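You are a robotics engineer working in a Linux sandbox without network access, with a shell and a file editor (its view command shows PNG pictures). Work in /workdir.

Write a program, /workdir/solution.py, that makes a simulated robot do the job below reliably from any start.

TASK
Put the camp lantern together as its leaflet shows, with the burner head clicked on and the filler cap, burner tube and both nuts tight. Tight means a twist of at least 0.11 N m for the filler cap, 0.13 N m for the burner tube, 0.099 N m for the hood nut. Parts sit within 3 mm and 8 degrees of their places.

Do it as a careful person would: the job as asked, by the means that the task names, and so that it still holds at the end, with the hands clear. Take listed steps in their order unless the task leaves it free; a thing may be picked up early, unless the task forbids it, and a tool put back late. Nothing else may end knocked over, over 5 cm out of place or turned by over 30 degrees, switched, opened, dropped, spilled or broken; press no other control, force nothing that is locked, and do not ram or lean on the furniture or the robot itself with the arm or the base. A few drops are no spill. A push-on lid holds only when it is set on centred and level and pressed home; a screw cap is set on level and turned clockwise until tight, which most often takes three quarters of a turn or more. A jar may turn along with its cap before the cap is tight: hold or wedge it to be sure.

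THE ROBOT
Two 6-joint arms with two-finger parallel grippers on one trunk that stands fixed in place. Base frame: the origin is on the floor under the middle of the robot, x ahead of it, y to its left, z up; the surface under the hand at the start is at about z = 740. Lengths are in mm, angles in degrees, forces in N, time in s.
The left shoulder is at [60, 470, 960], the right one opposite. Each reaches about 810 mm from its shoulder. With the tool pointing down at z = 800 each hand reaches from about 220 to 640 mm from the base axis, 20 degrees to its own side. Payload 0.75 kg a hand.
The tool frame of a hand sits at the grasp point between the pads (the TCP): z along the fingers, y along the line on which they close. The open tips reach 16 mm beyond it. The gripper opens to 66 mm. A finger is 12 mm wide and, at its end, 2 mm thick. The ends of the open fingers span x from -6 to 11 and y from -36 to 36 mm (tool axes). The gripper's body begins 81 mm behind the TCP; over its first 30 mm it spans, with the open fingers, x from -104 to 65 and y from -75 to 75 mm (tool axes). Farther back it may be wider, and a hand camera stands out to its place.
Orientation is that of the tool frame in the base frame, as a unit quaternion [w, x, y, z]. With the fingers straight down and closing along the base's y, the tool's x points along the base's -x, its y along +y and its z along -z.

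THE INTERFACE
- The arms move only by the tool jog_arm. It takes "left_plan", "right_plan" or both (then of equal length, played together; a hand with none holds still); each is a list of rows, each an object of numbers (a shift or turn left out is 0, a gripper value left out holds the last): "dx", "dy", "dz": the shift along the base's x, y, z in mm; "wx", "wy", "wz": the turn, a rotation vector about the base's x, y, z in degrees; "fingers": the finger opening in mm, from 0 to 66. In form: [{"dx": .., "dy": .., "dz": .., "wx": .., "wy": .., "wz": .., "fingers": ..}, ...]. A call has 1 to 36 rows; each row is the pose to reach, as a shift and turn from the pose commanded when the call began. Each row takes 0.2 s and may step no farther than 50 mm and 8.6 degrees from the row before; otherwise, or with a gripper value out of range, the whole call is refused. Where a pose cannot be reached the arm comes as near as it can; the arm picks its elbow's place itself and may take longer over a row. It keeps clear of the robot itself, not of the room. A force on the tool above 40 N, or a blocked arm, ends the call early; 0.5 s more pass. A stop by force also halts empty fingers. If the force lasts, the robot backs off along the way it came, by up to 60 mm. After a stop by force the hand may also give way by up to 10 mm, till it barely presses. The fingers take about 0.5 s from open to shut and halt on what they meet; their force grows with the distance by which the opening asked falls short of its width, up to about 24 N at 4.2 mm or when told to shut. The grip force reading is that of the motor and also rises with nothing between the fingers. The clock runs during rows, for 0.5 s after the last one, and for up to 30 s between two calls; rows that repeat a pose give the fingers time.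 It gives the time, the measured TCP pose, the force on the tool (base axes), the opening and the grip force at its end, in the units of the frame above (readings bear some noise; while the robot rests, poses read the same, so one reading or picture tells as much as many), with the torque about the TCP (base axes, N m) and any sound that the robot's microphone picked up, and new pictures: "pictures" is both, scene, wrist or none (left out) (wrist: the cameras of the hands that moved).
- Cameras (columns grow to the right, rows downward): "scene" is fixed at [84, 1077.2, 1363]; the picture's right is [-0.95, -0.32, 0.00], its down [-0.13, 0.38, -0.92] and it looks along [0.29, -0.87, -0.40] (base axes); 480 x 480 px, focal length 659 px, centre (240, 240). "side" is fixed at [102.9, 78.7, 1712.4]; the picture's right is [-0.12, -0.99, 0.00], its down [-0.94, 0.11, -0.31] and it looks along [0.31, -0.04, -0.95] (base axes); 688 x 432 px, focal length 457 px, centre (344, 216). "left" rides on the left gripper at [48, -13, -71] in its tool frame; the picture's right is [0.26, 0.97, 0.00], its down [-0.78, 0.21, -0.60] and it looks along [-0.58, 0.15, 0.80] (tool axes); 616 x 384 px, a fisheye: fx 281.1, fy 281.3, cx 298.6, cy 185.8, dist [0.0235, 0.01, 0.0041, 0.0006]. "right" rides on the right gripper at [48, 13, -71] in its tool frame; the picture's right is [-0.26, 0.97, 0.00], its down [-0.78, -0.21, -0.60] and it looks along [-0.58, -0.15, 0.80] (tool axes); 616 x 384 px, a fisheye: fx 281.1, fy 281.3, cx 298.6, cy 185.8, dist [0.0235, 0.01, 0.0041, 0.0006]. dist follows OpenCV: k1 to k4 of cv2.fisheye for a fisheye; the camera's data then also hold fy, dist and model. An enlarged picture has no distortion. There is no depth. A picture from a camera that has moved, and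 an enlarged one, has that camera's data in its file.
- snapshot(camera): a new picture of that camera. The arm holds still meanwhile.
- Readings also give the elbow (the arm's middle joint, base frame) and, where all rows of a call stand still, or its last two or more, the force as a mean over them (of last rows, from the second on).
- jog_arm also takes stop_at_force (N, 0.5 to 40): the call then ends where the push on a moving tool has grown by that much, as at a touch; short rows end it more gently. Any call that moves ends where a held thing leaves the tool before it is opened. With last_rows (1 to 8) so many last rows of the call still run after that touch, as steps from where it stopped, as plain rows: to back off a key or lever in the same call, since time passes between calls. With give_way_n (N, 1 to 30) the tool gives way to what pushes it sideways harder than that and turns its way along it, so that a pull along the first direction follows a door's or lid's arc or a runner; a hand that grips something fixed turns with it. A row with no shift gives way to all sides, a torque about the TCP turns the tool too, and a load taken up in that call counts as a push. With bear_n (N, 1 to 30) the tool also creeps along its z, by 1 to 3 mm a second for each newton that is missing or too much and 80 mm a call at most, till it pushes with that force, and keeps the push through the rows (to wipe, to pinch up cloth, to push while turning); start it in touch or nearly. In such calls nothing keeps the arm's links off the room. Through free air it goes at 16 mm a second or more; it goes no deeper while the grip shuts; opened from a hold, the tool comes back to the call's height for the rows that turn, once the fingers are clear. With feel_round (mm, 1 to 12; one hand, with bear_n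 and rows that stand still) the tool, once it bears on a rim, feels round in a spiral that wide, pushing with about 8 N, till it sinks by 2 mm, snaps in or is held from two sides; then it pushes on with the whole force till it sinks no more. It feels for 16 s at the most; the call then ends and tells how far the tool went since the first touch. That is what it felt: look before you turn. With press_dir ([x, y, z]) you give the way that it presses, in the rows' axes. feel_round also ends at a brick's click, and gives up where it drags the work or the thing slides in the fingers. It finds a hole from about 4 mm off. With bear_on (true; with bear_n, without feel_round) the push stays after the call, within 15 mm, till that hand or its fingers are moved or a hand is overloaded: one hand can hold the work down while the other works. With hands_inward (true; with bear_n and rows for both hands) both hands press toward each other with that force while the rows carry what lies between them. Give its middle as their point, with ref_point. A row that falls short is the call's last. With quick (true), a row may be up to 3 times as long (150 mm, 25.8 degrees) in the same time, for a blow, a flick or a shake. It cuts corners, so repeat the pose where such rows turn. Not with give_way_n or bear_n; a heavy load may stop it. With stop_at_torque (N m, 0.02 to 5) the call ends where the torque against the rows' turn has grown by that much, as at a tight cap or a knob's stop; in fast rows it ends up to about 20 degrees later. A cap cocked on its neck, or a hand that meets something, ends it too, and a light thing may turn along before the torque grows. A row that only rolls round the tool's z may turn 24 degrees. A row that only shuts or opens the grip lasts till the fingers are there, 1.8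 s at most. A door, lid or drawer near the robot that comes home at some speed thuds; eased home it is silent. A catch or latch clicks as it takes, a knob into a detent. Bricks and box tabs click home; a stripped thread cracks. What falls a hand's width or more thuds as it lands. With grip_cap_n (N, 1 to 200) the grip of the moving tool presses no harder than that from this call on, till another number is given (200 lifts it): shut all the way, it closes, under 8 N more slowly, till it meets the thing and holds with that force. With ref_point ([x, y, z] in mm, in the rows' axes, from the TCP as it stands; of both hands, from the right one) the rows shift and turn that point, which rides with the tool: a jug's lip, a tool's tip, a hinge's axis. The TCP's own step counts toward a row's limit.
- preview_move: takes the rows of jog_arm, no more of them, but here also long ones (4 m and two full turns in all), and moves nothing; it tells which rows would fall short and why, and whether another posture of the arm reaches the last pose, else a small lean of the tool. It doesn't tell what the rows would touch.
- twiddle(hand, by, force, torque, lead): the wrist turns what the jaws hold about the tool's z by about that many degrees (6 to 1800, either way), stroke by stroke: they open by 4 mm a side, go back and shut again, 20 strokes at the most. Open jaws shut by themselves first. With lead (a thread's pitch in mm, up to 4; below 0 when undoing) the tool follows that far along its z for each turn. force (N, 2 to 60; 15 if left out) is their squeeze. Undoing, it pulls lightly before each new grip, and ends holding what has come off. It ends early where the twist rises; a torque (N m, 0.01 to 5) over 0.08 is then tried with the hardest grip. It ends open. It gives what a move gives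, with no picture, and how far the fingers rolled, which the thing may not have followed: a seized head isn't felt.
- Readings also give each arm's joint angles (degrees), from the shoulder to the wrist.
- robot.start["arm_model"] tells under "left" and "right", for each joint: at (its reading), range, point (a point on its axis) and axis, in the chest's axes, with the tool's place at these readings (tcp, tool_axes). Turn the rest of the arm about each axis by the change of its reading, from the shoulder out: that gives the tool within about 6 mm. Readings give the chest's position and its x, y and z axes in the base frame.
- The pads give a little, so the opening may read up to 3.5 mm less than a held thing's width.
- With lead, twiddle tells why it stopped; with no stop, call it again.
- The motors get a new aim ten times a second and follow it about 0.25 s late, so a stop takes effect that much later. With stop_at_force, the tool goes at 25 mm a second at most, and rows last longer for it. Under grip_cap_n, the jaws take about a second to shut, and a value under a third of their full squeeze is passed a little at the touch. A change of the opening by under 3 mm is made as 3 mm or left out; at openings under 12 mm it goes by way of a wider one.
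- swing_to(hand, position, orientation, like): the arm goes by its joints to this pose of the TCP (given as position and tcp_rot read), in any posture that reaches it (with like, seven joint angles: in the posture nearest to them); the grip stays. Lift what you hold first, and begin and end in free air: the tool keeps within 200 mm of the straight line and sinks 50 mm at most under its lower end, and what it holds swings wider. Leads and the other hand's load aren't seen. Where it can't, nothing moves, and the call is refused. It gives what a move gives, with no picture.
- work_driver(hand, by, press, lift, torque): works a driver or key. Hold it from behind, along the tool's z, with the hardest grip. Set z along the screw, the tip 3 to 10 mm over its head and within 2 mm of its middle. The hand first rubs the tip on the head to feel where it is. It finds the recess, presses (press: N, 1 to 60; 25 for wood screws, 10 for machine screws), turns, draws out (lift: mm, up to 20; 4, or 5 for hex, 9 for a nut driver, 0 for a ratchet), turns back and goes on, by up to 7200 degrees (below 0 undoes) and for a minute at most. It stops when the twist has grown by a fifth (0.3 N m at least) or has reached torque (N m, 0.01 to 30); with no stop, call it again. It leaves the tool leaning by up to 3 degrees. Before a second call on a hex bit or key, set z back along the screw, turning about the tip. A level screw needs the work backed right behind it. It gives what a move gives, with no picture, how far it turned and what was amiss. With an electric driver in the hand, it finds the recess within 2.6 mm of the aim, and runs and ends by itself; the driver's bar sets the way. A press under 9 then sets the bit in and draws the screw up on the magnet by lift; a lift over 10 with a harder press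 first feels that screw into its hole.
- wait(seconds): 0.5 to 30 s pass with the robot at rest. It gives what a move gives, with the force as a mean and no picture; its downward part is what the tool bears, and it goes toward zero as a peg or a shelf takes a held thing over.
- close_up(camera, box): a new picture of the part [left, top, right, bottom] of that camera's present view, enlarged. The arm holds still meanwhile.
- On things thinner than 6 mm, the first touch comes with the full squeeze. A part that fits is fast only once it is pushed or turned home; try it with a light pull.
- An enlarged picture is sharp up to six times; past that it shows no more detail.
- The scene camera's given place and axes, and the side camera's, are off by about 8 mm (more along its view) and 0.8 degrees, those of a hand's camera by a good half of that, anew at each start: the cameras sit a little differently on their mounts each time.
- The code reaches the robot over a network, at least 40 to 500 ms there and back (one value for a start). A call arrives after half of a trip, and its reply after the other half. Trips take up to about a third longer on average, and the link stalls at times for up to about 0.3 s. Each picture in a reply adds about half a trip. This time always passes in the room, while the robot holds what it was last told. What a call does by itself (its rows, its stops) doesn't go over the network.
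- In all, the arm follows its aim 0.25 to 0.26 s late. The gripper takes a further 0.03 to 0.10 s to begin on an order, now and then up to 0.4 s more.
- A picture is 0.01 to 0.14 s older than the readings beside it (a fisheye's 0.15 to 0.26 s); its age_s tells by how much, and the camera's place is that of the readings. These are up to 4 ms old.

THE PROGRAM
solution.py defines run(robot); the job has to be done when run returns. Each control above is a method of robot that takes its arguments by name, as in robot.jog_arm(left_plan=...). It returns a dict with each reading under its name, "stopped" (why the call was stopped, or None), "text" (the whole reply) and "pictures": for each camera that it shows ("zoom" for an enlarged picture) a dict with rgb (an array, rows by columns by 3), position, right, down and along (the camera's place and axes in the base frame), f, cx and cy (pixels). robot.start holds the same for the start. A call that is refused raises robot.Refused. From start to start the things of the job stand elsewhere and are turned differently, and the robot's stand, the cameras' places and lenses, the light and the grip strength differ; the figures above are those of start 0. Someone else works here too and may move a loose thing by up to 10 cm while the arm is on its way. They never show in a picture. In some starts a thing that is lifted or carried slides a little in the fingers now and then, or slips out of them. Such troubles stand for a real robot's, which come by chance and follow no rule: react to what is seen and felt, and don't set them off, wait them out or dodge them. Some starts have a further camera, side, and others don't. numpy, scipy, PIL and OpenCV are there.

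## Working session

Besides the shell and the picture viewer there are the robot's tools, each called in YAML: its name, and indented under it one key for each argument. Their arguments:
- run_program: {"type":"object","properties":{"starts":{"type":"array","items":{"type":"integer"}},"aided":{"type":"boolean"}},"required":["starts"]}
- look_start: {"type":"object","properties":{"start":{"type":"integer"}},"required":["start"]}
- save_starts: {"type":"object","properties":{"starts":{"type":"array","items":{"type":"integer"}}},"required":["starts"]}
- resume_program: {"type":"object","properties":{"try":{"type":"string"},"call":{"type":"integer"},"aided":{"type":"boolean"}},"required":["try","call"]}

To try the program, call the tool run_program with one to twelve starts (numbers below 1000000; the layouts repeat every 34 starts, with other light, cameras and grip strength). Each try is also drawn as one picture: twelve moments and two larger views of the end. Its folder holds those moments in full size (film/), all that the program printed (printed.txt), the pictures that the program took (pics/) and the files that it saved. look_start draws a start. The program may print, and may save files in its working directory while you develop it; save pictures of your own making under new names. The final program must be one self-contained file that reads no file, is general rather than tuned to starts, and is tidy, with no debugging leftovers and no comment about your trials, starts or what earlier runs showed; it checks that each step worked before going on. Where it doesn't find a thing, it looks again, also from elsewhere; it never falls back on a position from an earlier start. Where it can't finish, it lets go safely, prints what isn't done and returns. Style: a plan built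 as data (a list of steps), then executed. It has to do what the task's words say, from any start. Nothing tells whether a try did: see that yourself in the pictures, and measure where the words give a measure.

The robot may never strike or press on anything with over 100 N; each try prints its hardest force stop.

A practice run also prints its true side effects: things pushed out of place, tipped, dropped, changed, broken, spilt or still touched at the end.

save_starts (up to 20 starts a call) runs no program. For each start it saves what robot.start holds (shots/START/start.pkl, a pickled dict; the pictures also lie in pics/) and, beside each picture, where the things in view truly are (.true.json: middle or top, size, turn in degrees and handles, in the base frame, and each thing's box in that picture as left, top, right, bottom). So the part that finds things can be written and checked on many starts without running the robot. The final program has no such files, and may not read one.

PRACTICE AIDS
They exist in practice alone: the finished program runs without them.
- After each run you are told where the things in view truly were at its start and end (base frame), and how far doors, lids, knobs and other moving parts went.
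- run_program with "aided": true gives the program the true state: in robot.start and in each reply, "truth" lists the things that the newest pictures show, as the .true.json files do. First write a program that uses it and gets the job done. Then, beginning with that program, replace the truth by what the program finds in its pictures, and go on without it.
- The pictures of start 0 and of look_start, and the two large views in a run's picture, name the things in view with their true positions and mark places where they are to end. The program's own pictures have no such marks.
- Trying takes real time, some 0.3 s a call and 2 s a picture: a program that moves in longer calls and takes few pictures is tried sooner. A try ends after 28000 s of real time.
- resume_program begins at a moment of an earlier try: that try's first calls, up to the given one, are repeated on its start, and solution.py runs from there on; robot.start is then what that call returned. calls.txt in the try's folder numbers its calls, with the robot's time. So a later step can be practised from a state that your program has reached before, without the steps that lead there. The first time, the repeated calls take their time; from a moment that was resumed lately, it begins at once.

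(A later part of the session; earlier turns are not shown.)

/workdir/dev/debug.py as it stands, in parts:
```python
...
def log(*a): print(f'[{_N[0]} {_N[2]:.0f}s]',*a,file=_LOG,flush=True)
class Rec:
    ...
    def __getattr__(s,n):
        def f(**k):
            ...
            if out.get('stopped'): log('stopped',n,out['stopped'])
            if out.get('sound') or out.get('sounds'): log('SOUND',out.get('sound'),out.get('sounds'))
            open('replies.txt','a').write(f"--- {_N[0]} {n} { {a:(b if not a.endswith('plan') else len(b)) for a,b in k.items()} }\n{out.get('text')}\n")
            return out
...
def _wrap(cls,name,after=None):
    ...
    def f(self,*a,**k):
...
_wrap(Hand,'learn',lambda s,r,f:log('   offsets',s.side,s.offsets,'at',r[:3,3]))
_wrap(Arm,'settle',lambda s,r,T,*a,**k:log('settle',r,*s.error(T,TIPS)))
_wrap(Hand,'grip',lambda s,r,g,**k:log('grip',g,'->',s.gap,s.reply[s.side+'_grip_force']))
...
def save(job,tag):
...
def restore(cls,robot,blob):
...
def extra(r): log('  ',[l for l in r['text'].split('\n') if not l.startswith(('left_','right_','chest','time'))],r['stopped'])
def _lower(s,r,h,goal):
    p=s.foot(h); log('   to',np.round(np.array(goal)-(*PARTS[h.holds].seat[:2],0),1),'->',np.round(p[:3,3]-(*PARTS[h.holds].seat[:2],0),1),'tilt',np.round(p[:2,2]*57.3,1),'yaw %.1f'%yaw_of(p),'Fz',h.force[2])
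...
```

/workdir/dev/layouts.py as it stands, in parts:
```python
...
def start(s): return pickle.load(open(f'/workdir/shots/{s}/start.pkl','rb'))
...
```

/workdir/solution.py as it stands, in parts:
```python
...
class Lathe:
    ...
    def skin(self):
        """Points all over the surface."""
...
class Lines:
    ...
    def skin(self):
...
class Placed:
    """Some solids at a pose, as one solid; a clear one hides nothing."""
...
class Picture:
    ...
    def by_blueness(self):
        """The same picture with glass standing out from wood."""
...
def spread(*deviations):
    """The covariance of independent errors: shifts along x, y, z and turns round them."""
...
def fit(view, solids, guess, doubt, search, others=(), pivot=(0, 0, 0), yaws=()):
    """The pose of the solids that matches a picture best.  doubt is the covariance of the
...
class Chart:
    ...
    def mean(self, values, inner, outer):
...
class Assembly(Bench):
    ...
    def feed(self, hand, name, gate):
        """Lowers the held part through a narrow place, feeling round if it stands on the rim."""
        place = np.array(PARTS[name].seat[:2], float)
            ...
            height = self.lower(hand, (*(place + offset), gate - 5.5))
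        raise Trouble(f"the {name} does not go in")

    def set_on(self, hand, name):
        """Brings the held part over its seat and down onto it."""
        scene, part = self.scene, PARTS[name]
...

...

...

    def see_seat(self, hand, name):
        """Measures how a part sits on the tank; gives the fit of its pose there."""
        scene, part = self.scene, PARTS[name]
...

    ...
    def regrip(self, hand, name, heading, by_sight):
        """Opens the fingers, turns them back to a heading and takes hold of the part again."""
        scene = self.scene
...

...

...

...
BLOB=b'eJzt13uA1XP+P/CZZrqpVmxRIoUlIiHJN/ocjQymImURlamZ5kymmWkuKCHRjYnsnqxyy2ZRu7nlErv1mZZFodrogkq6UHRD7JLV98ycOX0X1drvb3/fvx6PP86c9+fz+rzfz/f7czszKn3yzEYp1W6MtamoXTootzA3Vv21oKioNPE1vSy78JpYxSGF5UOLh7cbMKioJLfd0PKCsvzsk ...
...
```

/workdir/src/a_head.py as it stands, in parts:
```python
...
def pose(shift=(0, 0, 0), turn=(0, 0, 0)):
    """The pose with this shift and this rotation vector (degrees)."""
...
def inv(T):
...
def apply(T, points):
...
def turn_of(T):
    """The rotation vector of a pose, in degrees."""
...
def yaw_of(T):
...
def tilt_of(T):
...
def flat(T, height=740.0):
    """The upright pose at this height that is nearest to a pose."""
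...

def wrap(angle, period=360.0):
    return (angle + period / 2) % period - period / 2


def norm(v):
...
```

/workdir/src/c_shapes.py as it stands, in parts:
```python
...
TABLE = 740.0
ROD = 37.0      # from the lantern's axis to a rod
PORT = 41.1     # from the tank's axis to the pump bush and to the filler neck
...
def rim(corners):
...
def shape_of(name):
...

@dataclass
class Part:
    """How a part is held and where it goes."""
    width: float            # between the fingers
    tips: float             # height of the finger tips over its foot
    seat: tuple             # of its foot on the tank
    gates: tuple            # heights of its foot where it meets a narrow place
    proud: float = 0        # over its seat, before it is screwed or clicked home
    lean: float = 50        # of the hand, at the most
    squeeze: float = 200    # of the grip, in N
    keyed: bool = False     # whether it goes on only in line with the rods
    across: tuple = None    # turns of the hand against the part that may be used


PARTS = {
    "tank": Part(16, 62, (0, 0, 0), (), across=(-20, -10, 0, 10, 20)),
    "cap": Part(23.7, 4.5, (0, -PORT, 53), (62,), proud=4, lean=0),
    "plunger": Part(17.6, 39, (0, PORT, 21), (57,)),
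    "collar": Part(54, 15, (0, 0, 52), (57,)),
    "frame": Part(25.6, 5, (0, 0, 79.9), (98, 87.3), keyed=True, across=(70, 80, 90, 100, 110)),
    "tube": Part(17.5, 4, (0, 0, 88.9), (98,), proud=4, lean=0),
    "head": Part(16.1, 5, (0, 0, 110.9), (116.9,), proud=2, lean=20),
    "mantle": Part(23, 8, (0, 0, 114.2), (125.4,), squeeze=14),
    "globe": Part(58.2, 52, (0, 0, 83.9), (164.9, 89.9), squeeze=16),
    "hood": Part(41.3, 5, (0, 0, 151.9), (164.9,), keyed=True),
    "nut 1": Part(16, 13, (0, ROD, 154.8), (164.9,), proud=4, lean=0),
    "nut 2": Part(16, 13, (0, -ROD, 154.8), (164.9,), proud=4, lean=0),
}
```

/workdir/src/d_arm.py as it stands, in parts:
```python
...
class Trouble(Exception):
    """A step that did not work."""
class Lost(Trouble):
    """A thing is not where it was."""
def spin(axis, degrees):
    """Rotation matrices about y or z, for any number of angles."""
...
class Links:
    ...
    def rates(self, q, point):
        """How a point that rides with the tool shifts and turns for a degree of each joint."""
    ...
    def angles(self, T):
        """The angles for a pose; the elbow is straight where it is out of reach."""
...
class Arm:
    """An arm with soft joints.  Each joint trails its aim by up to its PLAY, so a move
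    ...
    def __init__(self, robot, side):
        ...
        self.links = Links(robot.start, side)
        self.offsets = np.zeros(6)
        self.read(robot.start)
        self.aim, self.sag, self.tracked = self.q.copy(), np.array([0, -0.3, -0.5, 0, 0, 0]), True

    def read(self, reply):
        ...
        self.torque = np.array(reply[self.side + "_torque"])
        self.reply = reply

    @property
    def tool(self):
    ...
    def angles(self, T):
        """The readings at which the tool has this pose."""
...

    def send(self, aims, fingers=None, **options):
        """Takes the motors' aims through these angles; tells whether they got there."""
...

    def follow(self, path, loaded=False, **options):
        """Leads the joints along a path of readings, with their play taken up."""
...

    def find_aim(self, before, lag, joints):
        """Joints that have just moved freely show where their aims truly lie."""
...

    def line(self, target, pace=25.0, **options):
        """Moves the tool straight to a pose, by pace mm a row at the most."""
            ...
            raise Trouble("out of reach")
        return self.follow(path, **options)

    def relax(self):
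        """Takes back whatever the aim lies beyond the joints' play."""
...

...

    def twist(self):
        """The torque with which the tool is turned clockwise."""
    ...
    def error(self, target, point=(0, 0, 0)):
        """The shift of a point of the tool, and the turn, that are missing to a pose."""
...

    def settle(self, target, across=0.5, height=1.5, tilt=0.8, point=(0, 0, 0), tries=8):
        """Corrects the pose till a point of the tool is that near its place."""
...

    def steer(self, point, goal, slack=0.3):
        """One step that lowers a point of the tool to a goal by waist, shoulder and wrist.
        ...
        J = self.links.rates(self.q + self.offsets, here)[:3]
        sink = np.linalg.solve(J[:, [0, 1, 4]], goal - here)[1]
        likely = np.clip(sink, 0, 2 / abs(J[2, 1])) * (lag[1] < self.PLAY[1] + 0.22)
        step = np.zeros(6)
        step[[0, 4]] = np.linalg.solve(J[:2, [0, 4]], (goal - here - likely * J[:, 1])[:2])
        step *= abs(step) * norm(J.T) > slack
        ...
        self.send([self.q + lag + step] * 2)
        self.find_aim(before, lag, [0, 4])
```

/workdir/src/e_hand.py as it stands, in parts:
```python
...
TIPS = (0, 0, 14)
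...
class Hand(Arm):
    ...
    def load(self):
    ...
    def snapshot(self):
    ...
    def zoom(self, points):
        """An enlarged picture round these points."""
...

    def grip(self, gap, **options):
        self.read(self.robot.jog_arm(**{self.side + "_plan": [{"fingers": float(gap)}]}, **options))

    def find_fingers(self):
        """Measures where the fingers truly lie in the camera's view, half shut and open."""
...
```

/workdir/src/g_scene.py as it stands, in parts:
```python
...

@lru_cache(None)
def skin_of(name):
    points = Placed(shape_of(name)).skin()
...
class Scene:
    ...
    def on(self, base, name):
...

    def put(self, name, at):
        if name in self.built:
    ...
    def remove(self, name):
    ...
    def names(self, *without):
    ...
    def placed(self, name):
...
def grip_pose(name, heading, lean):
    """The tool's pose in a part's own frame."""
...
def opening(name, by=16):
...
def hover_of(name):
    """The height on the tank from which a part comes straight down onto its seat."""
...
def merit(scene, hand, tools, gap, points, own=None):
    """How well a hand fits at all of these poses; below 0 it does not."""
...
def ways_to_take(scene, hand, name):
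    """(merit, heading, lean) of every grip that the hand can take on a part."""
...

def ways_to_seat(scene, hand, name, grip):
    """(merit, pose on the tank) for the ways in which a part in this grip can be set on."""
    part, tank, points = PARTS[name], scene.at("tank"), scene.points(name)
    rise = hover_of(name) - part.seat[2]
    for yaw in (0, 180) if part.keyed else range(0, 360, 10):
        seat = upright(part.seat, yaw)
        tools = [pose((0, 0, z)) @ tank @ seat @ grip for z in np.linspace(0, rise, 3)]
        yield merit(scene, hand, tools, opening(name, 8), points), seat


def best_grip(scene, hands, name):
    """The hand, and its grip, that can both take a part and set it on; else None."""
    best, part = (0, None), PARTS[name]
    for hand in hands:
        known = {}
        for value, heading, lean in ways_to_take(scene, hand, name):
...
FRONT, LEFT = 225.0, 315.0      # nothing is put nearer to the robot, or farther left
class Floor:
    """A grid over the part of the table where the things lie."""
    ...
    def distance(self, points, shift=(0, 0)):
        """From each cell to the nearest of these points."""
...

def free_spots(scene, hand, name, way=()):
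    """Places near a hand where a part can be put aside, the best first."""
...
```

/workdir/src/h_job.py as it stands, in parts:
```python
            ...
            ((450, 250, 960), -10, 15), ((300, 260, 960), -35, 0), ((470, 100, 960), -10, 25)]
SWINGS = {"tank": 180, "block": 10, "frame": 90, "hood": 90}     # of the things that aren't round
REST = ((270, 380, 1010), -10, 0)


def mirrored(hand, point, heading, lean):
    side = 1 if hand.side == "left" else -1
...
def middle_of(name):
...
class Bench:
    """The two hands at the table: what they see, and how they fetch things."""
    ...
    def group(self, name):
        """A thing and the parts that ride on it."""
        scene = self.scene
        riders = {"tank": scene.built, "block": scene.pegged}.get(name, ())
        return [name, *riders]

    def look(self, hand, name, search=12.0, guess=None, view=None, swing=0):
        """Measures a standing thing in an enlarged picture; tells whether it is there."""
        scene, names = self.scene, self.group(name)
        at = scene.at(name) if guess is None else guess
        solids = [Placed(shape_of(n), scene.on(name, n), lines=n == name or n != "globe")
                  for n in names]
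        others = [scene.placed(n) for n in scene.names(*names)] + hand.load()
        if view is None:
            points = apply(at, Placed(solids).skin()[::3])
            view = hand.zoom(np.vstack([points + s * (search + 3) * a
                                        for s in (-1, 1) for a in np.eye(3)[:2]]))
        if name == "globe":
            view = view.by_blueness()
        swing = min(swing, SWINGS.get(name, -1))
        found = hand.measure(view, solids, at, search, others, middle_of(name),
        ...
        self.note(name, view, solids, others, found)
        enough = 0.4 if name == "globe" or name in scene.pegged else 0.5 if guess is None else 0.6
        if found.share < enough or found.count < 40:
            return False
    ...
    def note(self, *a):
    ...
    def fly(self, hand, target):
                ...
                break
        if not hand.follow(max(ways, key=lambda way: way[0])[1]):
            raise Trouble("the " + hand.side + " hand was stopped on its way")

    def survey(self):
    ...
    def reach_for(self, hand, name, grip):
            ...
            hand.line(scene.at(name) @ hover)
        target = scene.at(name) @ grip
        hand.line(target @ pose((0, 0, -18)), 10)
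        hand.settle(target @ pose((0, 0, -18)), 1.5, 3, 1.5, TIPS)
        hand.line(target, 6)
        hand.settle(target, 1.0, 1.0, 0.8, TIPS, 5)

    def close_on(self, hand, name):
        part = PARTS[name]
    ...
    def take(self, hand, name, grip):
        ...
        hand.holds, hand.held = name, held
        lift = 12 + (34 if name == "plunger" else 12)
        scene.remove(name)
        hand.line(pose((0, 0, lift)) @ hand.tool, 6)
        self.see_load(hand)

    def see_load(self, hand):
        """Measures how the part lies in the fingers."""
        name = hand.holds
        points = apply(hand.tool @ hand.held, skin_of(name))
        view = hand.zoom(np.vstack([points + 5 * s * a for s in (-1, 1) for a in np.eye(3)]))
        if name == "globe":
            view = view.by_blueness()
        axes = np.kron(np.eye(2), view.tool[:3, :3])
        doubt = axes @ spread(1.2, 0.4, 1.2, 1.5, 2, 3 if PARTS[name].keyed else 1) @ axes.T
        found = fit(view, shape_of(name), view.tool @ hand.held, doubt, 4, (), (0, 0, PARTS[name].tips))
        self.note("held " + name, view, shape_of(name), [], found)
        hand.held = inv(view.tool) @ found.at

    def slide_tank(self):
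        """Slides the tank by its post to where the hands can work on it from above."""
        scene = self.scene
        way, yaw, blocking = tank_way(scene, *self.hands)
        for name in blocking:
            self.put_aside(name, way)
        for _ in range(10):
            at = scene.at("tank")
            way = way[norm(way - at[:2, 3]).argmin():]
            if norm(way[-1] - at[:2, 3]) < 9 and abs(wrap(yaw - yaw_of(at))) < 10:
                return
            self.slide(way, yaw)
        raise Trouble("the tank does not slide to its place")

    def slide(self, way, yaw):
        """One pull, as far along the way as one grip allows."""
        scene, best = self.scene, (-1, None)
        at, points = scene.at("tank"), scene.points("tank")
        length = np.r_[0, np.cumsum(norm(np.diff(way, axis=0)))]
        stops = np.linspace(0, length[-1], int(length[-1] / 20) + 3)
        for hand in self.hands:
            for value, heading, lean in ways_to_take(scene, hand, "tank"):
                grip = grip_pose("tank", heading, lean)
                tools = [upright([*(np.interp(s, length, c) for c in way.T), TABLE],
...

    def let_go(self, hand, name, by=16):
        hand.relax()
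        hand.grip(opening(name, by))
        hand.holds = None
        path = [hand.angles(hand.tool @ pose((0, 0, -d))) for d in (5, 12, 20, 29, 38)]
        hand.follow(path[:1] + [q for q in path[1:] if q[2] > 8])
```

```bash
cd /workdir; python3 - <<'E'
p='/workdir/src/c_shapes.py'; s=open(p).read()
a=s.index('@dataclass\nclass Part:')
s=s[:a]+'''@dataclass
class Thread:
    """How a part is screwed down."""
    travel: float           # from where it is set on to its seat
    turn: float             # degrees that this takes
    stroke: float           # degrees that the fingers have room for, to either side
    tight: float            # N m


@dataclass
class Part:
    """How a part is held and where it goes."""
    width: float            # between the fingers
    tips: float             # height of the finger tips over its foot
    seat: tuple             # of its foot on the tank
    gates: tuple            # heights of its foot where it meets a narrow place
    depth: float = 3.0      # by which it sinks past such a place when it is in
    lean: float = 50        # of the hand, at the most
    squeeze: float = 200    # of the grip, in N
    framed: bool = False    # whether the frame, not the tank, sets its place
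    keyed: bool = False     # whether it goes on only in line with the rods
    across: tuple = None    # turns of the hand against the part that may be used
    thread: Thread = None
    clicks: bool = False


NUT = Thread(4, 1800, 55, 0.099)
PARTS = {
    "tank": Part(16, 62, (0, 0, 0), (), across=(-20, -10, 0, 10, 20)),
    "cap": Part(23.7, 4.5, (0, -PORT, 53), (62,), lean=0, thread=Thread(4, 1100, 45, 0.11)),
    "plunger": Part(17.6, 39, (0, PORT, 21), (57,)),
    "collar": Part(54, 15, (0, 0, 52), (57,)),
    "frame": Part(26, 3.8, (0, 0, 80), (98, 86), keyed=True, across=(70, 80, 90, 100, 110)),
    "tube": Part(17.7, 4, (0, 0, 88), (98,), lean=0, thread=Thread(5, 1470, 22, 0.13)),
    "head": Part(16, 5, (0, 0, 110), (116,), depth=1.3, lean=20, clicks=True),
    "mantle": Part(23, 7, (0, 0, 114), (124.2,), squeeze=14),
    "globe": Part(58.2, 50, (0, 0, 83), (165, 89), squeeze=16, framed=True),
    "hood": Part(42, 5, (0, 0, 151), (165,), framed=True, keyed=True),
    "nut 1": Part(15.9, 13.5, (0, ROD, 154), (165,), lean=0, framed=True, thread=NUT),
    "nut 2": Part(15.9, 13.5, (0, -ROD, 154), (165,), lean=0, framed=True, thread=NUT),
}
'''
open(p,'w').write(s)

p='/workdir/src/a_head.py'; s=open(p).read()
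s=s.replace('''def wrap(''','''def heading_of(tool):
    """Where a tool that points down has its back."""
    return np.degrees(np.arctan2(-tool[0, 1], tool[1, 1]))


def wrap(''')
open(p,'w').write(s)

p='/workdir/src/d_arm.py'; s=open(p).read()
a=s.index('    def send(self'); b=s.index('    def follow(')
s=s[:a]+'''    def send(self, aims, gap=None, **options):
        """Takes the motors' aims through these angles, and then the fingers to a gap.
        Tells whether they got there; any stop but one that was asked for is trouble."""
        steps = [self.aim]
        for aim in aims:
            step = inv(self.links.pose(steps[-1])) @ self.links.pose(aim)
            count = int(max(norm(step[:3, 3]) / 42, norm(turn_of(step)) / 7.8)) + 1
            steps += list(np.linspace(steps[-1], aim, count + 1)[1:])
        for first in range(1, len(steps), 35):
            base, rows = self.links.pose(self.aim + self.sag), []
            for aim in steps[first:first + 35]:
                T = self.links.pose(aim + self.sag)
                change = np.r_[T[:3, 3] - base[:3, 3], turn_of(T @ inv(base))]
                rows.append(dict(zip(("dx", "dy", "dz", "wx", "wy", "wz"), change.tolist())))
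            if gap is not None and first + 35 >= len(steps):
                rows.append({**rows[-1], "fingers": float(gap)})
            self.read(self.robot.jog_arm(**{self.side + "_plan": rows}, **options))
            self.aim, stopped = aim, self.reply["stopped"]
            if stopped:
                self.aim, self.tracked = self.q.copy(), False
                if "stop_at_torque" in options and "torque" in stopped:
                    return False
                raise Trouble(stopped)
        return True

'''+s[b:]
a=s.index('    def follow('); b=s.index('    def find_aim(')
s=s[:a]+'''    def follow(self, path, loaded=False):
        """Leads the joints along a path of readings, with their play taken up."""
        before, lag, aims = self.q, self.aim - self.q, []
        for last, q in zip([self.q, *path], path):
            lag = np.where(abs(q - last) > 0.01, np.sign(q - last) * self.PLAY, lag)
            aims += [q + lag] if aims else [last + lag, q + lag]
        self.send(aims + aims[-1:])
        if not loaded:
            self.find_aim(before, lag, range(6))

'''+s[b:]
s=s.replace('''    def line(self, target, pace=25.0, **options):''','''    def line(self, target, pace=25.0, loaded=False):''')
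s=s.replace('''        return self.follow(path, **options)
''','''        self.follow(path, loaded)
''')
a=s.index('    def relax('); b=s.index('    def twist(')
s=s[:a]+'''    def slack(self):
        """The aim at which the arm stays where it is and presses on nothing."""
        return self.q + (self.aim - self.q).clip(-0.8 * self.PLAY, 0.8 * self.PLAY)

    def roll(self, angle, force=None, **options):
        """Turns the tool about its own axis, pressing it down with about this force."""
        aim = self.aim.copy()
        if force is not None:
            rate = abs(self.links.rates(self.q, self.tool[:3, 3])[2, 1])
            aim[1] = self.q[1] + self.PLAY[1] + force / self.STIFFNESS / rate
        return self.send([aim, aim + np.eye(6)[5] * angle], **options)

'''+s[b:]
a=s.index('    def settle('); b=s.index('    def steer(')
s=s[:a]+s[b:]
s=s.replace('''        sink = np.linalg.solve(J[:, [0, 1, 4]], goal - here)[1]
''','''        wrist = max((3, 4), key=lambda k: abs(np.linalg.det(J[:2, [0, k]])))
        sink = np.linalg.solve(J[:, [0, 1, wrist]], goal - here)[1]
''')
s=s.replace('''        step[[0, 4]] = np.linalg.solve(J[:2, [0, 4]], (goal - here - likely * J[:, 1])[:2])''','''        step[[0, wrist]] = np.linalg.solve(J[:2, [0, wrist]], (goal - here - likely * J[:, 1])[:2])''')
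s=s.replace('''        self.find_aim(before, lag, [0, 4])
''','''        self.find_aim(before, lag, [0, wrist])

    def alight(self, target, point, across=0.7):
        """Brings a point of the tool from above to where it lies at a pose."""
        shift, turn = self.error(target, point)
        if not -7 < shift[2] < 2.5 or norm(turn) > 1.6 or norm(shift[:2]) > 5:
            if shift[2] > -7:
                self.line(pose((0, 0, 9)) @ target, 5)
            self.line(pose((0, 0, 3)) @ target, 4)
        for _ in range(6):
            shift, _ = self.error(target, point)
            if norm(shift[:2]) < across and shift[2] > -1.3:
                break
            self.steer(point, apply(target, point) + (0, 0, 0.5))
''')
s=s.replace('''        self.reply = reply
''','''        self.reply = reply
        self.snapped |= any(sound in reply["text"] for sound in ("snap", "click"))
''')
s=s.replace('''        self.offsets = np.zeros(6)
        self.read''','''        self.offsets, self.snapped = np.zeros(6), False
        self.read''')
open(p,'w').write(s)

p='/workdir/src/e_hand.py'; s=open(p).read()
a=s.index('    def grip(self'); b=s.index('    def find_fingers')
s=s[:a]+'''    def grip(self, gap, **options):
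        self.send([self.slack()] * 2, gap, **options)

'''+s[b:]
open(p,'w').write(s)

p='/workdir/src/g_scene.py'; s=open(p).read()
s=s.replace('''    def put(self, name, at):''','''    def seat(self, name):
        """The place on the tank where a part belongs."""
        part = PARTS[name]
        return (flat(self.built["frame"], 0) if part.framed else np.eye(4)) @ pose(part.seat)

    def put(self, name, at):''')
a=s.index('def ways_to_seat('); b=s.index('def best_grip(')
s=s[:a]+'''def ways_to_seat(scene, hand, name, grip):
    """(merit, pose on the tank) for the ways in which a part in this grip can be set on."""
    part, tank, points = PARTS[name], scene.at("tank"), scene.points(name)
    rises = np.linspace(0, hover_of(name) - part.seat[2], 3)
    yaws = (0, 180) if part.keyed else range(0, 360, 10)
    for yaw in np.array([-90, 90]) - heading_of(grip) if part.thread else yaws:
        seat = scene.seat(name) @ pose(turn=(0, 0, yaw))
        tools = [pose((0, 0, z)) @ tank @ seat @ grip for z in rises]
        value = merit(scene, hand, tools, opening(name, 8), points)
        if part.thread:
            value -= 2 * max(abs(hand.angles(tools[0])[5]) + part.thread.stroke - 160, 0)
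        yield value, seat


'''+s[b:]
a=s.index('def free_spots(')
s=s[:a]+'''def free_spots(scene, hands, name, way=()):
    """Places near these hands where a part can be put aside, the best first."""
    floor, radius = Floor(), norm(skin_of(name)[:, :2]).max()
    room = floor.distance(scene.points(name)) - radius
    if len(way):
        room = np.minimum(room, floor.distance(np.array(way)) - radius - 72)
    worth = 3 * np.minimum(room, 60) - 0.1 * norm(floor.xy - scene.at(name)[:2, 3])
    for hand in hands:
        worth -= np.maximum(abs(norm(floor.xy - hand.links.shoulder[:2]) - 430) - 40, 0)
    worth[(room < 15) | (floor.xy[..., 0] < FRONT + radius + 10)
          | (floor.xy[..., 1] > LEFT - radius)] = -np.inf
    for _ in range(8):
        k = np.unravel_index(worth.argmax(), worth.shape)
        if np.isfinite(worth[k]):
            yield np.array([*floor.xy[k], TABLE])
        worth[norm(floor.xy - floor.xy[k]) < 35] = -np.inf


def ways_to_move(scene, hand, name, spots):
    """(grip, new pose) for carrying a part to each of the spots that the hand can serve."""
    takes = sorted(ways_to_take(scene, hand, name), reverse=True)
    takes = list({(lean, heading * (name in SWINGS)): (value, heading, lean)
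                  for value, heading, lean in takes[::-1]}.values())
    points = scene.points(name)
    for spot in spots:
        ways = []
        for value, heading, lean in sorted(takes, reverse=True)[:8]:
            grip = grip_pose(name, heading, lean)
            for at in (upright(spot, yaw) for yaw in range(0, 360, 20)):
                tools = [pose((0, 0, z)) @ at @ grip for z in (0, 35)]
                fits = merit(scene, hand, tools, opening(name), points)
                ways += [(value + fits, grip, at)] if fits > 14 else []
        if ways:
            yield max(ways, key=lambda way: way[0])[1:]
'''
s=s.replace('''@lru_cache(None)
def skin_of''','''SWINGS = {"tank": 180, "block": 10, "frame": 90, "hood": 90}     # of the things that aren't round


@lru_cache(None)
def skin_of''')
open(p,'w').write(s)

p='/workdir/src/h_job.py'; s=open(p).read()
s=s.replace('''SWINGS = {"tank": 180, "block": 10, "frame": 90, "hood": 90}     # of the things that aren't round
''','')
s=s.replace('''    def look(self, hand, name, search=12.0, guess=None, view=None, swing=0):''','''    def look(self, hand, name, search=12.0, guess=None, swing=0, unsure=None):''')
s=s.replace('''lines=n == name or n != "globe")''','''lines=n == name or n not in ("globe", unsure))''')
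s=s.replace('''        if view is None:
            points = apply(at, Placed(solids).skin()[::3])
            view = hand.zoom(np.vstack([points + s * (search + 3) * a
                                        for s in (-1, 1) for a in np.eye(3)[:2]]))
        if name == "globe":
            view = view.by_blueness()
''','''        view = self.close_view(hand, name, apply(at, Placed(solids).skin()[::3]), search + 3)
''')
s=s.replace('''        enough = 0.4 if name == "globe" or name in scene.pegged else 0.5 if guess is None else 0.6
''','''        faint = name == "globe" or name in scene.pegged or len(names) > 4 and name == "tank"
        enough = 0.4 if faint else 0.5 if guess is None else 0.6
''')
s=s.replace('''    def look(self''','''    def close_view(self, hand, name, points, margin):
        view = hand.zoom(np.vstack([points + s * margin * a for s in (-1, 1) for a in np.eye(3)[:2]]))
        return view.by_blueness() if name == "globe" else view

    def look(self''')
s=s.replace('''        if not hand.follow(max(ways, key=lambda way: way[0])[1]):
            raise Trouble("the " + hand.side + " hand was stopped on its way")
''','''        hand.follow(max(ways, key=lambda way: way[0])[1])
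''')
s=s.replace('''        scene = self.scene
        if name in scene.pegged and self.look(hand, "block", search):
            search = 5
''','''        scene = self.scene
        if name in scene.built:
            return self.see_again(hand, "tank", search)
        if name in scene.pegged and self.look(hand, "block", search):
            search = 5
''')
a=s.index("        target = scene.at(name) @ grip\n"); b=s.index('    def close_on(')
s=s[:a]+'''        target = scene.at(name) @ grip
        hand.line(target @ pose((0, 0, -18)), 8)
        hand.alight(target, TIPS, 0.9)

'''+s[b:]
a=s.index("        lift = 12 + (34"); b=s.index('    def slide_tank(')
s=s[:a]+'''        scene.remove(name)
        self.lift(hand, 46 if name == "plunger" else 24, 6)
        self.see_load(hand)

    def lift(self, hand, height, pace):
        tool = hand.tool
        hand.follow([self.raised(hand, tool, tool[2, 3] + z)
                     for z in np.linspace(0, height, int(height / pace) + 2)[1:]])

    def see_load(self, hand):
        """Measures how the part lies in the fingers."""
        name, part = hand.holds, PARTS[hand.holds]
        view = self.close_view(hand, name, apply(hand.tool @ hand.held, skin_of(name)), 8)
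        axes, fits = np.kron(np.eye(2), view.tool[:3, :3]), []
        for doubt, search in ((spread(1.2, 0.4, 1.2, 1.5, 2, 3 if part.keyed else 1), 4),
                              (spread(4, 0.5, 4, 2, 10, 4 if part.keyed else 1), 10)):
            fits.append(fit(view, shape_of(name), view.tool @ hand.held, axes @ doubt @ axes.T,
                            search, (), (0, 0, part.tips)))
        found = fits[fits[1].share > fits[0].share + 0.03]
        self.note("held " + name, view, shape_of(name), [], found)
        if found.share < 0.4:
            raise Trouble(f"cannot see the {name} in the fingers")
        hand.held = inv(view.tool) @ found.at

    def height(self, hand):
        """Of the held part's foot over the table."""
        return (hand.tool @ hand.held)[2, 3] - TABLE

    def lower(self, hand, place, height):
        """One step of the held part's foot toward a point; gives the height that it is at."""
        hand.steer(hand.held[:3, 3], np.array([*place, TABLE + height]))
        return self.height(hand)

    def sink(self, hand, place, until):
        """Lowers the held part's foot to a height; tells whether nothing stood in the way."""
        goal = height = self.height(hand)
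        while height > until and height - goal < 4.8:
            goal = min(goal, height + 1) - 1.3
            height = self.lower(hand, place, goal)
        return height <= until

    def put_down(self, hand, at):
        """Stands the held part on the table."""
        name = hand.holds
        self.travel(hand, pose((0, 0, 30)) @ at @ inv(hand.held))
        self.see_load(hand)
        hand.line(pose((0, 0, 8)) @ at @ inv(hand.held), 5)
        self.sink(hand, at[:2, 3], -10)
        self.scene.put(name, flat(hand.tool @ hand.held))
        self.let_go(hand, name)
        self.see_again(hand, name, 8)

    def move(self, name, hand, grip, at):
        self.take(hand, name, grip)
        self.put_down(hand, at)

    def put_aside(self, name, way):
        """Takes a part out of the tank's way."""
        scene = self.scene
        for hand in sorted(self.hands, key=lambda h: norm(h.links.shoulder - scene.at(name)[:3, 3])):
            for grip, at in ways_to_move(scene, hand, name, free_spots(scene, [hand], name, way)):
                return self.move(name, hand, grip, at)
        raise Trouble(f"no room to put the {name} aside")

    def bring_near(self, name):
        """Moves a part to where a hand can take it in a grip that also sets it on."""
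        scene = self.scene
        trial = copy.deepcopy(scene)
        trial.remove(name)
        for hand in sorted(self.hands, key=lambda h: norm(h.links.shoulder - scene.at(name)[:3, 3])):
            for grip, at in ways_to_move(scene, hand, name, free_spots(scene, {hand, self.left}, name)):
                trial.put(name, at)
                if best_grip(trial, self.hands, name):
                    return self.move(name, hand, grip, at)
        raise Trouble(f"no hand can bring the {name} near")

'''+s[b:]
a=s.index('    def let_go(')
s=s[:a]+'''    def let_go(self, hand, name, by=16):
        hand.grip(opening(name, by))
        hand.holds = None
        self.lift(hand, 40, 8)
'''
open(p,'w').write(s)
E
cat > src/i_build.py <<'E'


# ------------------------------------------------------ putting it together

# Offsets at which a part that stands on a rim is tried, in turn.
SEEK = [radius * spin("z", 360 * k / count)[:2, 0]
        for radius, count in ((0, 1), (1.2, 6), (2.3, 8)) for k in range(count)]


class Assembly(Bench):
    """The steps of the job.  Each goes on from the state that it finds."""

    def holder(self, name):
        return next((hand for hand in self.hands if hand.holds == name), None)

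    def place_of(self, name):
        return (self.scene.at("tank") @ self.scene.seat(name))[:2, 3]

    def fetch(self, name):
        """Takes a part in a grip in which it can be set on."""
        if self.holder(name) or name in self.scene.built:
            return
        choice = best_grip(self.scene, self.hands, name)
        if not choice:
            self.bring_near(name)
            choice = best_grip(self.scene, self.hands, name)
        if not choice:
            raise Trouble(f"no hand can take the {name} to its seat")
        self.take(choice[0], name, choice[1])

    def feed(self, hand, name, gate):
        """Lowers the held part through a narrow place, feeling round if it stands on the rim."""
        place, through = self.place_of(name), gate - PARTS[name].depth
        if self.sink(hand, place, through):
            return True
        return any(self.lower(hand, place + offset, gate - 5.5) <= through
                   for offset in np.repeat(SEEK, 2, 0))

    def set_on(self, name):
        """Brings the held part over its seat and down onto it."""
        scene, part, hand = self.scene, PARTS[name], self.holder(name)
        if name in scene.built:
            return
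        _, seat = max(ways_to_seat(scene, hand, name, inv(hand.held)), key=lambda way: way[0])

        def tool(height):
            return scene.at("tank") @ pose((0, 0, height - seat[2, 3])) @ seat @ inv(hand.held)

        self.travel(hand, tool(hover_of(name)))
        self.see_again(hand, "tank", 12)
        self.see_load(hand)
        hand.snapped = False
        for gate in part.gates:
            hand.line(tool(gate + 11), 6)
            self.look(hand, "tank", 3)
            hand.line(tool(gate + 5), 3)
            if not self.feed(hand, name, gate) and not part.clicks:
                raise Trouble(f"the {name} does not go in")
        rest = seat[2, 3] + (part.thread.travel if part.thread else 0)
        if self.height(hand) > rest + 10:
            hand.line(tool(rest + 4), 3, loaded=True)
        self.sink(hand, self.place_of(name), rest - 3)
        if part.clicks:
            self.click(hand, name)
        scene.built[name] = pose((0, 0, rest - seat[2, 3])) @ seat

    def click(self, hand, name):
        """Presses the held part down, harder and harder, till it is heard to snap home."""
        for force in (12, 16, 20, 24, 28, 32):
            if not hand.snapped:
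                self.lower(hand, self.place_of(name), self.height(hand) - force / hand.STIFFNESS)
        if not hand.snapped:
            raise Trouble(f"the {name} does not click on")

    def turning_hand(self, name):
        """The hand that holds a part on the tank; it takes hold of it if none does."""
        if not self.holder(name):
            scene, grip = self.scene, grip_pose(name, 0, 0)
            _, seat, hand = max(((*way, hand) for hand in self.hands
                                 for way in ways_to_seat(scene, hand, name, grip)),
                                key=lambda way: way[0])
            scene.built[name] = pose((0, 0, scene.built[name][2, 3] - seat[2, 3])) @ seat
            self.reach_for(hand, name, grip)
            hand.holds, hand.held = name, inv(grip)
        return self.holder(name)

    def regrip(self, hand, name, heading, by_sight):
        """Opens the fingers, turns them back to a heading and takes hold of the part again."""
        scene = self.scene

        def target():
            foot = upright(scene.at(name)[:3, 3], yaw_of(scene.at("tank")))
            return foot @ grip_pose(name, heading, 0)

        hand.grip(opening(name, 10))
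        hand.holds = None
        hand.roll(hand.angles(target())[5] - hand.q[5])
        if by_sight:
            self.see_again(hand, "tank", 6)
        hand.alight(target(), TIPS)
        self.close_on(hand, name)
        hand.holds, hand.held = name, inv(hand.tool) @ scene.at(name)

    def screw(self, name):
        """Turns a part that is set on, stroke by stroke, till it is tight."""
        scene, thread, hand = self.scene, PARTS[name].thread, self.turning_hand(name)
        first = 90 * np.sign(heading_of(inv(scene.at("tank")) @ hand.tool)) + thread.stroke
        turned, unseen, seated = 0, np.inf, False
        while turned < 1.5 * thread.turn:
            by_sight = seated or unseen > 80
            self.regrip(hand, name, first, by_sight)
            before = hand.q[5]
            if seated and self.tighten(hand, thread):
                scene.built[name] = scene.seat(name)
                return
            seated = not seated and not hand.roll(2 * thread.stroke, 1, stop_at_torque=0.08)
            turn = max(hand.q[5] - before, 10)
            turned, unseen = turned + turn, turn + (0 if by_sight else unseen)
            scene.built[name][2, 3] = max(scene.built[name][2, 3] - thread.travel * turn / thread.turn,
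                                          PARTS[name].seat[2])
            self.trace(hand, name, turned)
        raise Trouble(f"the {name} does not get tight")

    def tighten(self, hand, thread):
        """Turns a seated part on in small steps; tells whether it then resists enough."""
        twists = [0, 0, 0]
        while len(twists) < 10 and np.mean(twists[-3:]) < thread.tight + 0.1:
            hand.roll(5, 6)
            twists.append(hand.twist())
            self.trace(hand, hand.holds, 0)
        return np.mean(twists[-3:]) > thread.tight + 0.04

    def trace(self, *a):
        pass

    def see_seat(self, hand, name):
        """Measures how a part sits on the tank; gives the fit of its pose there."""
        scene, at = self.scene, self.scene.built[name]
        if not self.look(hand, "tank", 8, swing=10, unsure=name):
            raise Lost("tank")
        view = self.close_view(hand, name, apply(scene.at(name), skin_of(name)), 9)
        others = [scene.placed(n) for n in scene.names(name)]
        doubt = spread(0.6, 0.6, 4, 1.5, 1.5, 2 if PARTS[name].keyed else 0.1)
        found = fit(view, shape_of(name), scene.at(name), doubt, 6, others, middle_of(name))
        self.note("seat " + name, view, shape_of(name), others, found)
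        found.at = inv(scene.at("tank")) @ found.at
        return found

    def check(self, name):
        """Lets go of a part and makes sure by sight that it sits where it belongs."""
        scene, hand = self.scene, self.holder(name)
        if hand:
            self.let_go(hand, name, 8)
        else:
            hand = self.left
        found = self.see_seat(hand, name)
        off = found.at[:3, 3] - scene.seat(name)[:3, 3]
        if found.share < 0.4 or norm(off[:2]) > 2.8 or abs(off[2]) > 2 or tilt_of(found.at) > 5:
            raise Trouble(f"the {name} does not sit in its place")
        if PARTS[name].keyed:
            scene.built[name] = flat(found.at, PARTS[name].seat[2])
        if name == "tube":
            scene.built["frame"] = flat(self.see_seat(hand, "frame").at, PARTS["frame"].seat[2])

    def recover(self, trouble):
        """Gets the hands free again and finds what is lost."""
        scene = self.scene
        for hand in self.hands:
            if not hand.resting:
                name = hand.holds
                if name in scene.built or name and hand.gap < PARTS[name].width - 4:
                    hand.holds = None
                if not hand.holds:
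                    hand.grip(min(hand.gap + 10, 66))
                self.lift(hand, 40, 8)
        if isinstance(trouble, Lost):
            name = "block" if trouble.args[0] in scene.pegged else trouble.args[0]
            scene.loose.pop(name, None)
            self.find([name])

    def withdraw(self):
        for hand in self.hands:
            self.rest(hand)


# ---------------------------------------------------------------- the plan

PUT_ON = (Assembly.fetch, Assembly.set_on, Assembly.check)
SCREW_ON = (Assembly.fetch, Assembly.set_on, Assembly.screw, Assembly.check)

# What each step does, its actions, and the thing that they are done to.
PLAN = [
    ("find the parts", (Assembly.survey,)),
    ("slide the tank within reach", (Assembly.slide_tank,)),
    ("screw on the filler cap", SCREW_ON, "cap"),
    ("put in the pump plunger", PUT_ON, "plunger"),
    ("put on the collar", PUT_ON, "collar"),
    ("put on the frame", PUT_ON, "frame"),
    ("screw on the burner tube", SCREW_ON, "tube"),
    ("click on the burner head", PUT_ON, "head"),
    ("put on the mantle", PUT_ON, "mantle"),
    ("put on the globe", PUT_ON, "globe"),
    ("put on the hood", PUT_ON, "hood"),
    ("screw on the first nut", SCREW_ON, "nut 1"),
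    ("screw on the second nut", SCREW_ON, "nut 2"),
]


def carry_out(job, title, actions, *thing):
    """Does one step, with up to three more tries; tells whether it is done."""
    trouble = None
    for _ in range(4):
        try:
            if trouble:
                job.recover(trouble)
            for action in actions:
                action(job, *thing)
            return True
        except (Trouble, job.robot.Refused) as error:
            trouble = error
            print(f"{title}: {error}")
    return False


def run(robot):
    job = Assembly(robot)
    for k, step in enumerate(PLAN):
        if not carry_out(job, *step):
            print("Not done: " + "; ".join(title for title, *_ in PLAN[k:]))
            break
    job.withdraw()
E
python3 - <<'E'
p='/workdir/dev/debug.py'; s=open(p).read()
s=s.replace("_wrap(Arm,'settle',lambda s,r,T,*a,**k:log('settle',r,*s.error(T,TIPS)))","_wrap(Arm,'alight',lambda s,r,T,*a,**k:log('alight',*np.round(s.error(T,TIPS),1)))")
s=s.replace("            if out.get('sound') or out.get('sounds'): log('SOUND',out.get('sound'),out.get('sounds'))\n","            if 'heard' in (out.get('text') or ''): log('SOUND',[l for l in out['text'].split('\\n') if 'heard' in l],[k for k in out if not k.startswith(('left','right','chest'))])\n")
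a=s.index('def _lower(')
s=s[:a]+'''def _lower(s,r,h,place,z):
    p=h.tool@h.held; log('   to %.1f -> %.1f'%(z,r),np.round(p[:2,3]-place,1),'tilt',np.round(p[:2,2]*57.3,1),'Fz',h.force[2])
_wrap(Bench,'lower',_lower)
_wrap(Assembly,'see_seat',lambda s,r,h,n:log('SEAT',n,r.at[:3,3]-s.scene.seat(n)[:3,3],'tilt',r.at[:2,2]*57.3,'yaw %.1f'%yaw_of(r.at),'share %.2f'%r.share))
SHORT={'cap':'er cap','nut 1':'nut','nut 2':'nut','tank':'n tank'}
def _trace(s,h,name,turned):
    log('turned %.0f twist %.2f lag %.2f Fz %.1f'%(turned,h.twist(),h.aim[5]-h.q[5],h.force[2]),'tips',apply(inv(s.scene.at('tank'))@h.tool,(0,0,16.2))-s.scene.built[name][:3,3])
Assembly.trace=_trace
_fa=Arm.find_aim
def _find_aim(s,*a):
    t,b=s.tracked,s.aim.copy(); _fa(s,*a)
    if not t and len(a[2])==6: log('   untracked aim off',s.aim-b,'sag',s.sag)
Arm.find_aim=_find_aim
_carry=carry_out
def carry_out(job,title,actions,*thing):
    log('=========',title); save(job,(thing or (title.split()[0],))[0].replace(' ',''))
    return _carry(job,title,actions,*thing)
_rec=Assembly.recover
def _recover(s,t):
    log('TROUBLE',repr(t),'|',' < '.join(f.name for f in _tb.extract_tb(t.__traceback__)[::-1] if f.name!='f'))
    for h in s.hands:
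        if not h.resting:
            log('   ',h.side,h.holds,'gap',h.gap,'at',h.tool[:3,3]); cv2.imwrite(f"v{_N[0]:04d}_trouble.jpg",h.snapshot().rgb[::-1,::-1,::-1])
    _rec(s,t)
Assembly.recover=_recover
_wrap(Bench,'move',lambda s,r,n,h,g,at:log('MOVED',n,h.side,at[:2,3]))
_take=Bench.take
def _take2(s,h,n,g): log('take',n,h.side,'lean %.0f'%(180-tilt_of(g)),'at',s.scene.at(n)[:2,3]); _take(s,h,n,g)
Bench.take=_take2
_run=run
def run(robot):
    robot=Rec(robot)
    try:
        if 'BLOB' not in globals(): return _run(robot)
        job=restore(Assembly,robot,BLOB)
        for step in PLAN[FIRST:LAST]:
            if not carry_out(job,*step): break
        job.withdraw()
    except Exception: log(_tb.format_exc()); print(_tb.format_exc()[-200:])
    finally: log('END')
'''
open(p,'w').write(s)
E
dev/build.sh dev/debug.py; python3 -c "
import pickle; d=pickle.load(open('/workdir/shots/1/start.pkl','rb')); print([k for k in d if not k.startswith(('left','right'))]); print(d['text'][-300:])"; python3 -m pyflakes solution.py 2>&1 | head
```

```text
1858 solution.py
['stopped', 'text', 'time', 'chest position', 'chest axes', 'pictures', 'arm_model']
force: [0.7, 0.3, -0.1]
right_torque: [-0.02, 0.04, 0.01]
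right_finger_gap: 66.0
right_grip_force: 0.0
right_joint angles: [53.0, 22.7, 0.0, 60.8, 0.0, 97.2, 52.9]
right_elbow: [162.7, -333.9, 1214.1]
chest position: [-0.1, -0.0, 959.9]
chest axes: [[1.0, 0.0, 0.0], [0.0, 1.0, 0.0], [0.0, 0.0, 1.0]]
python3.13: No module named pyflakes
```

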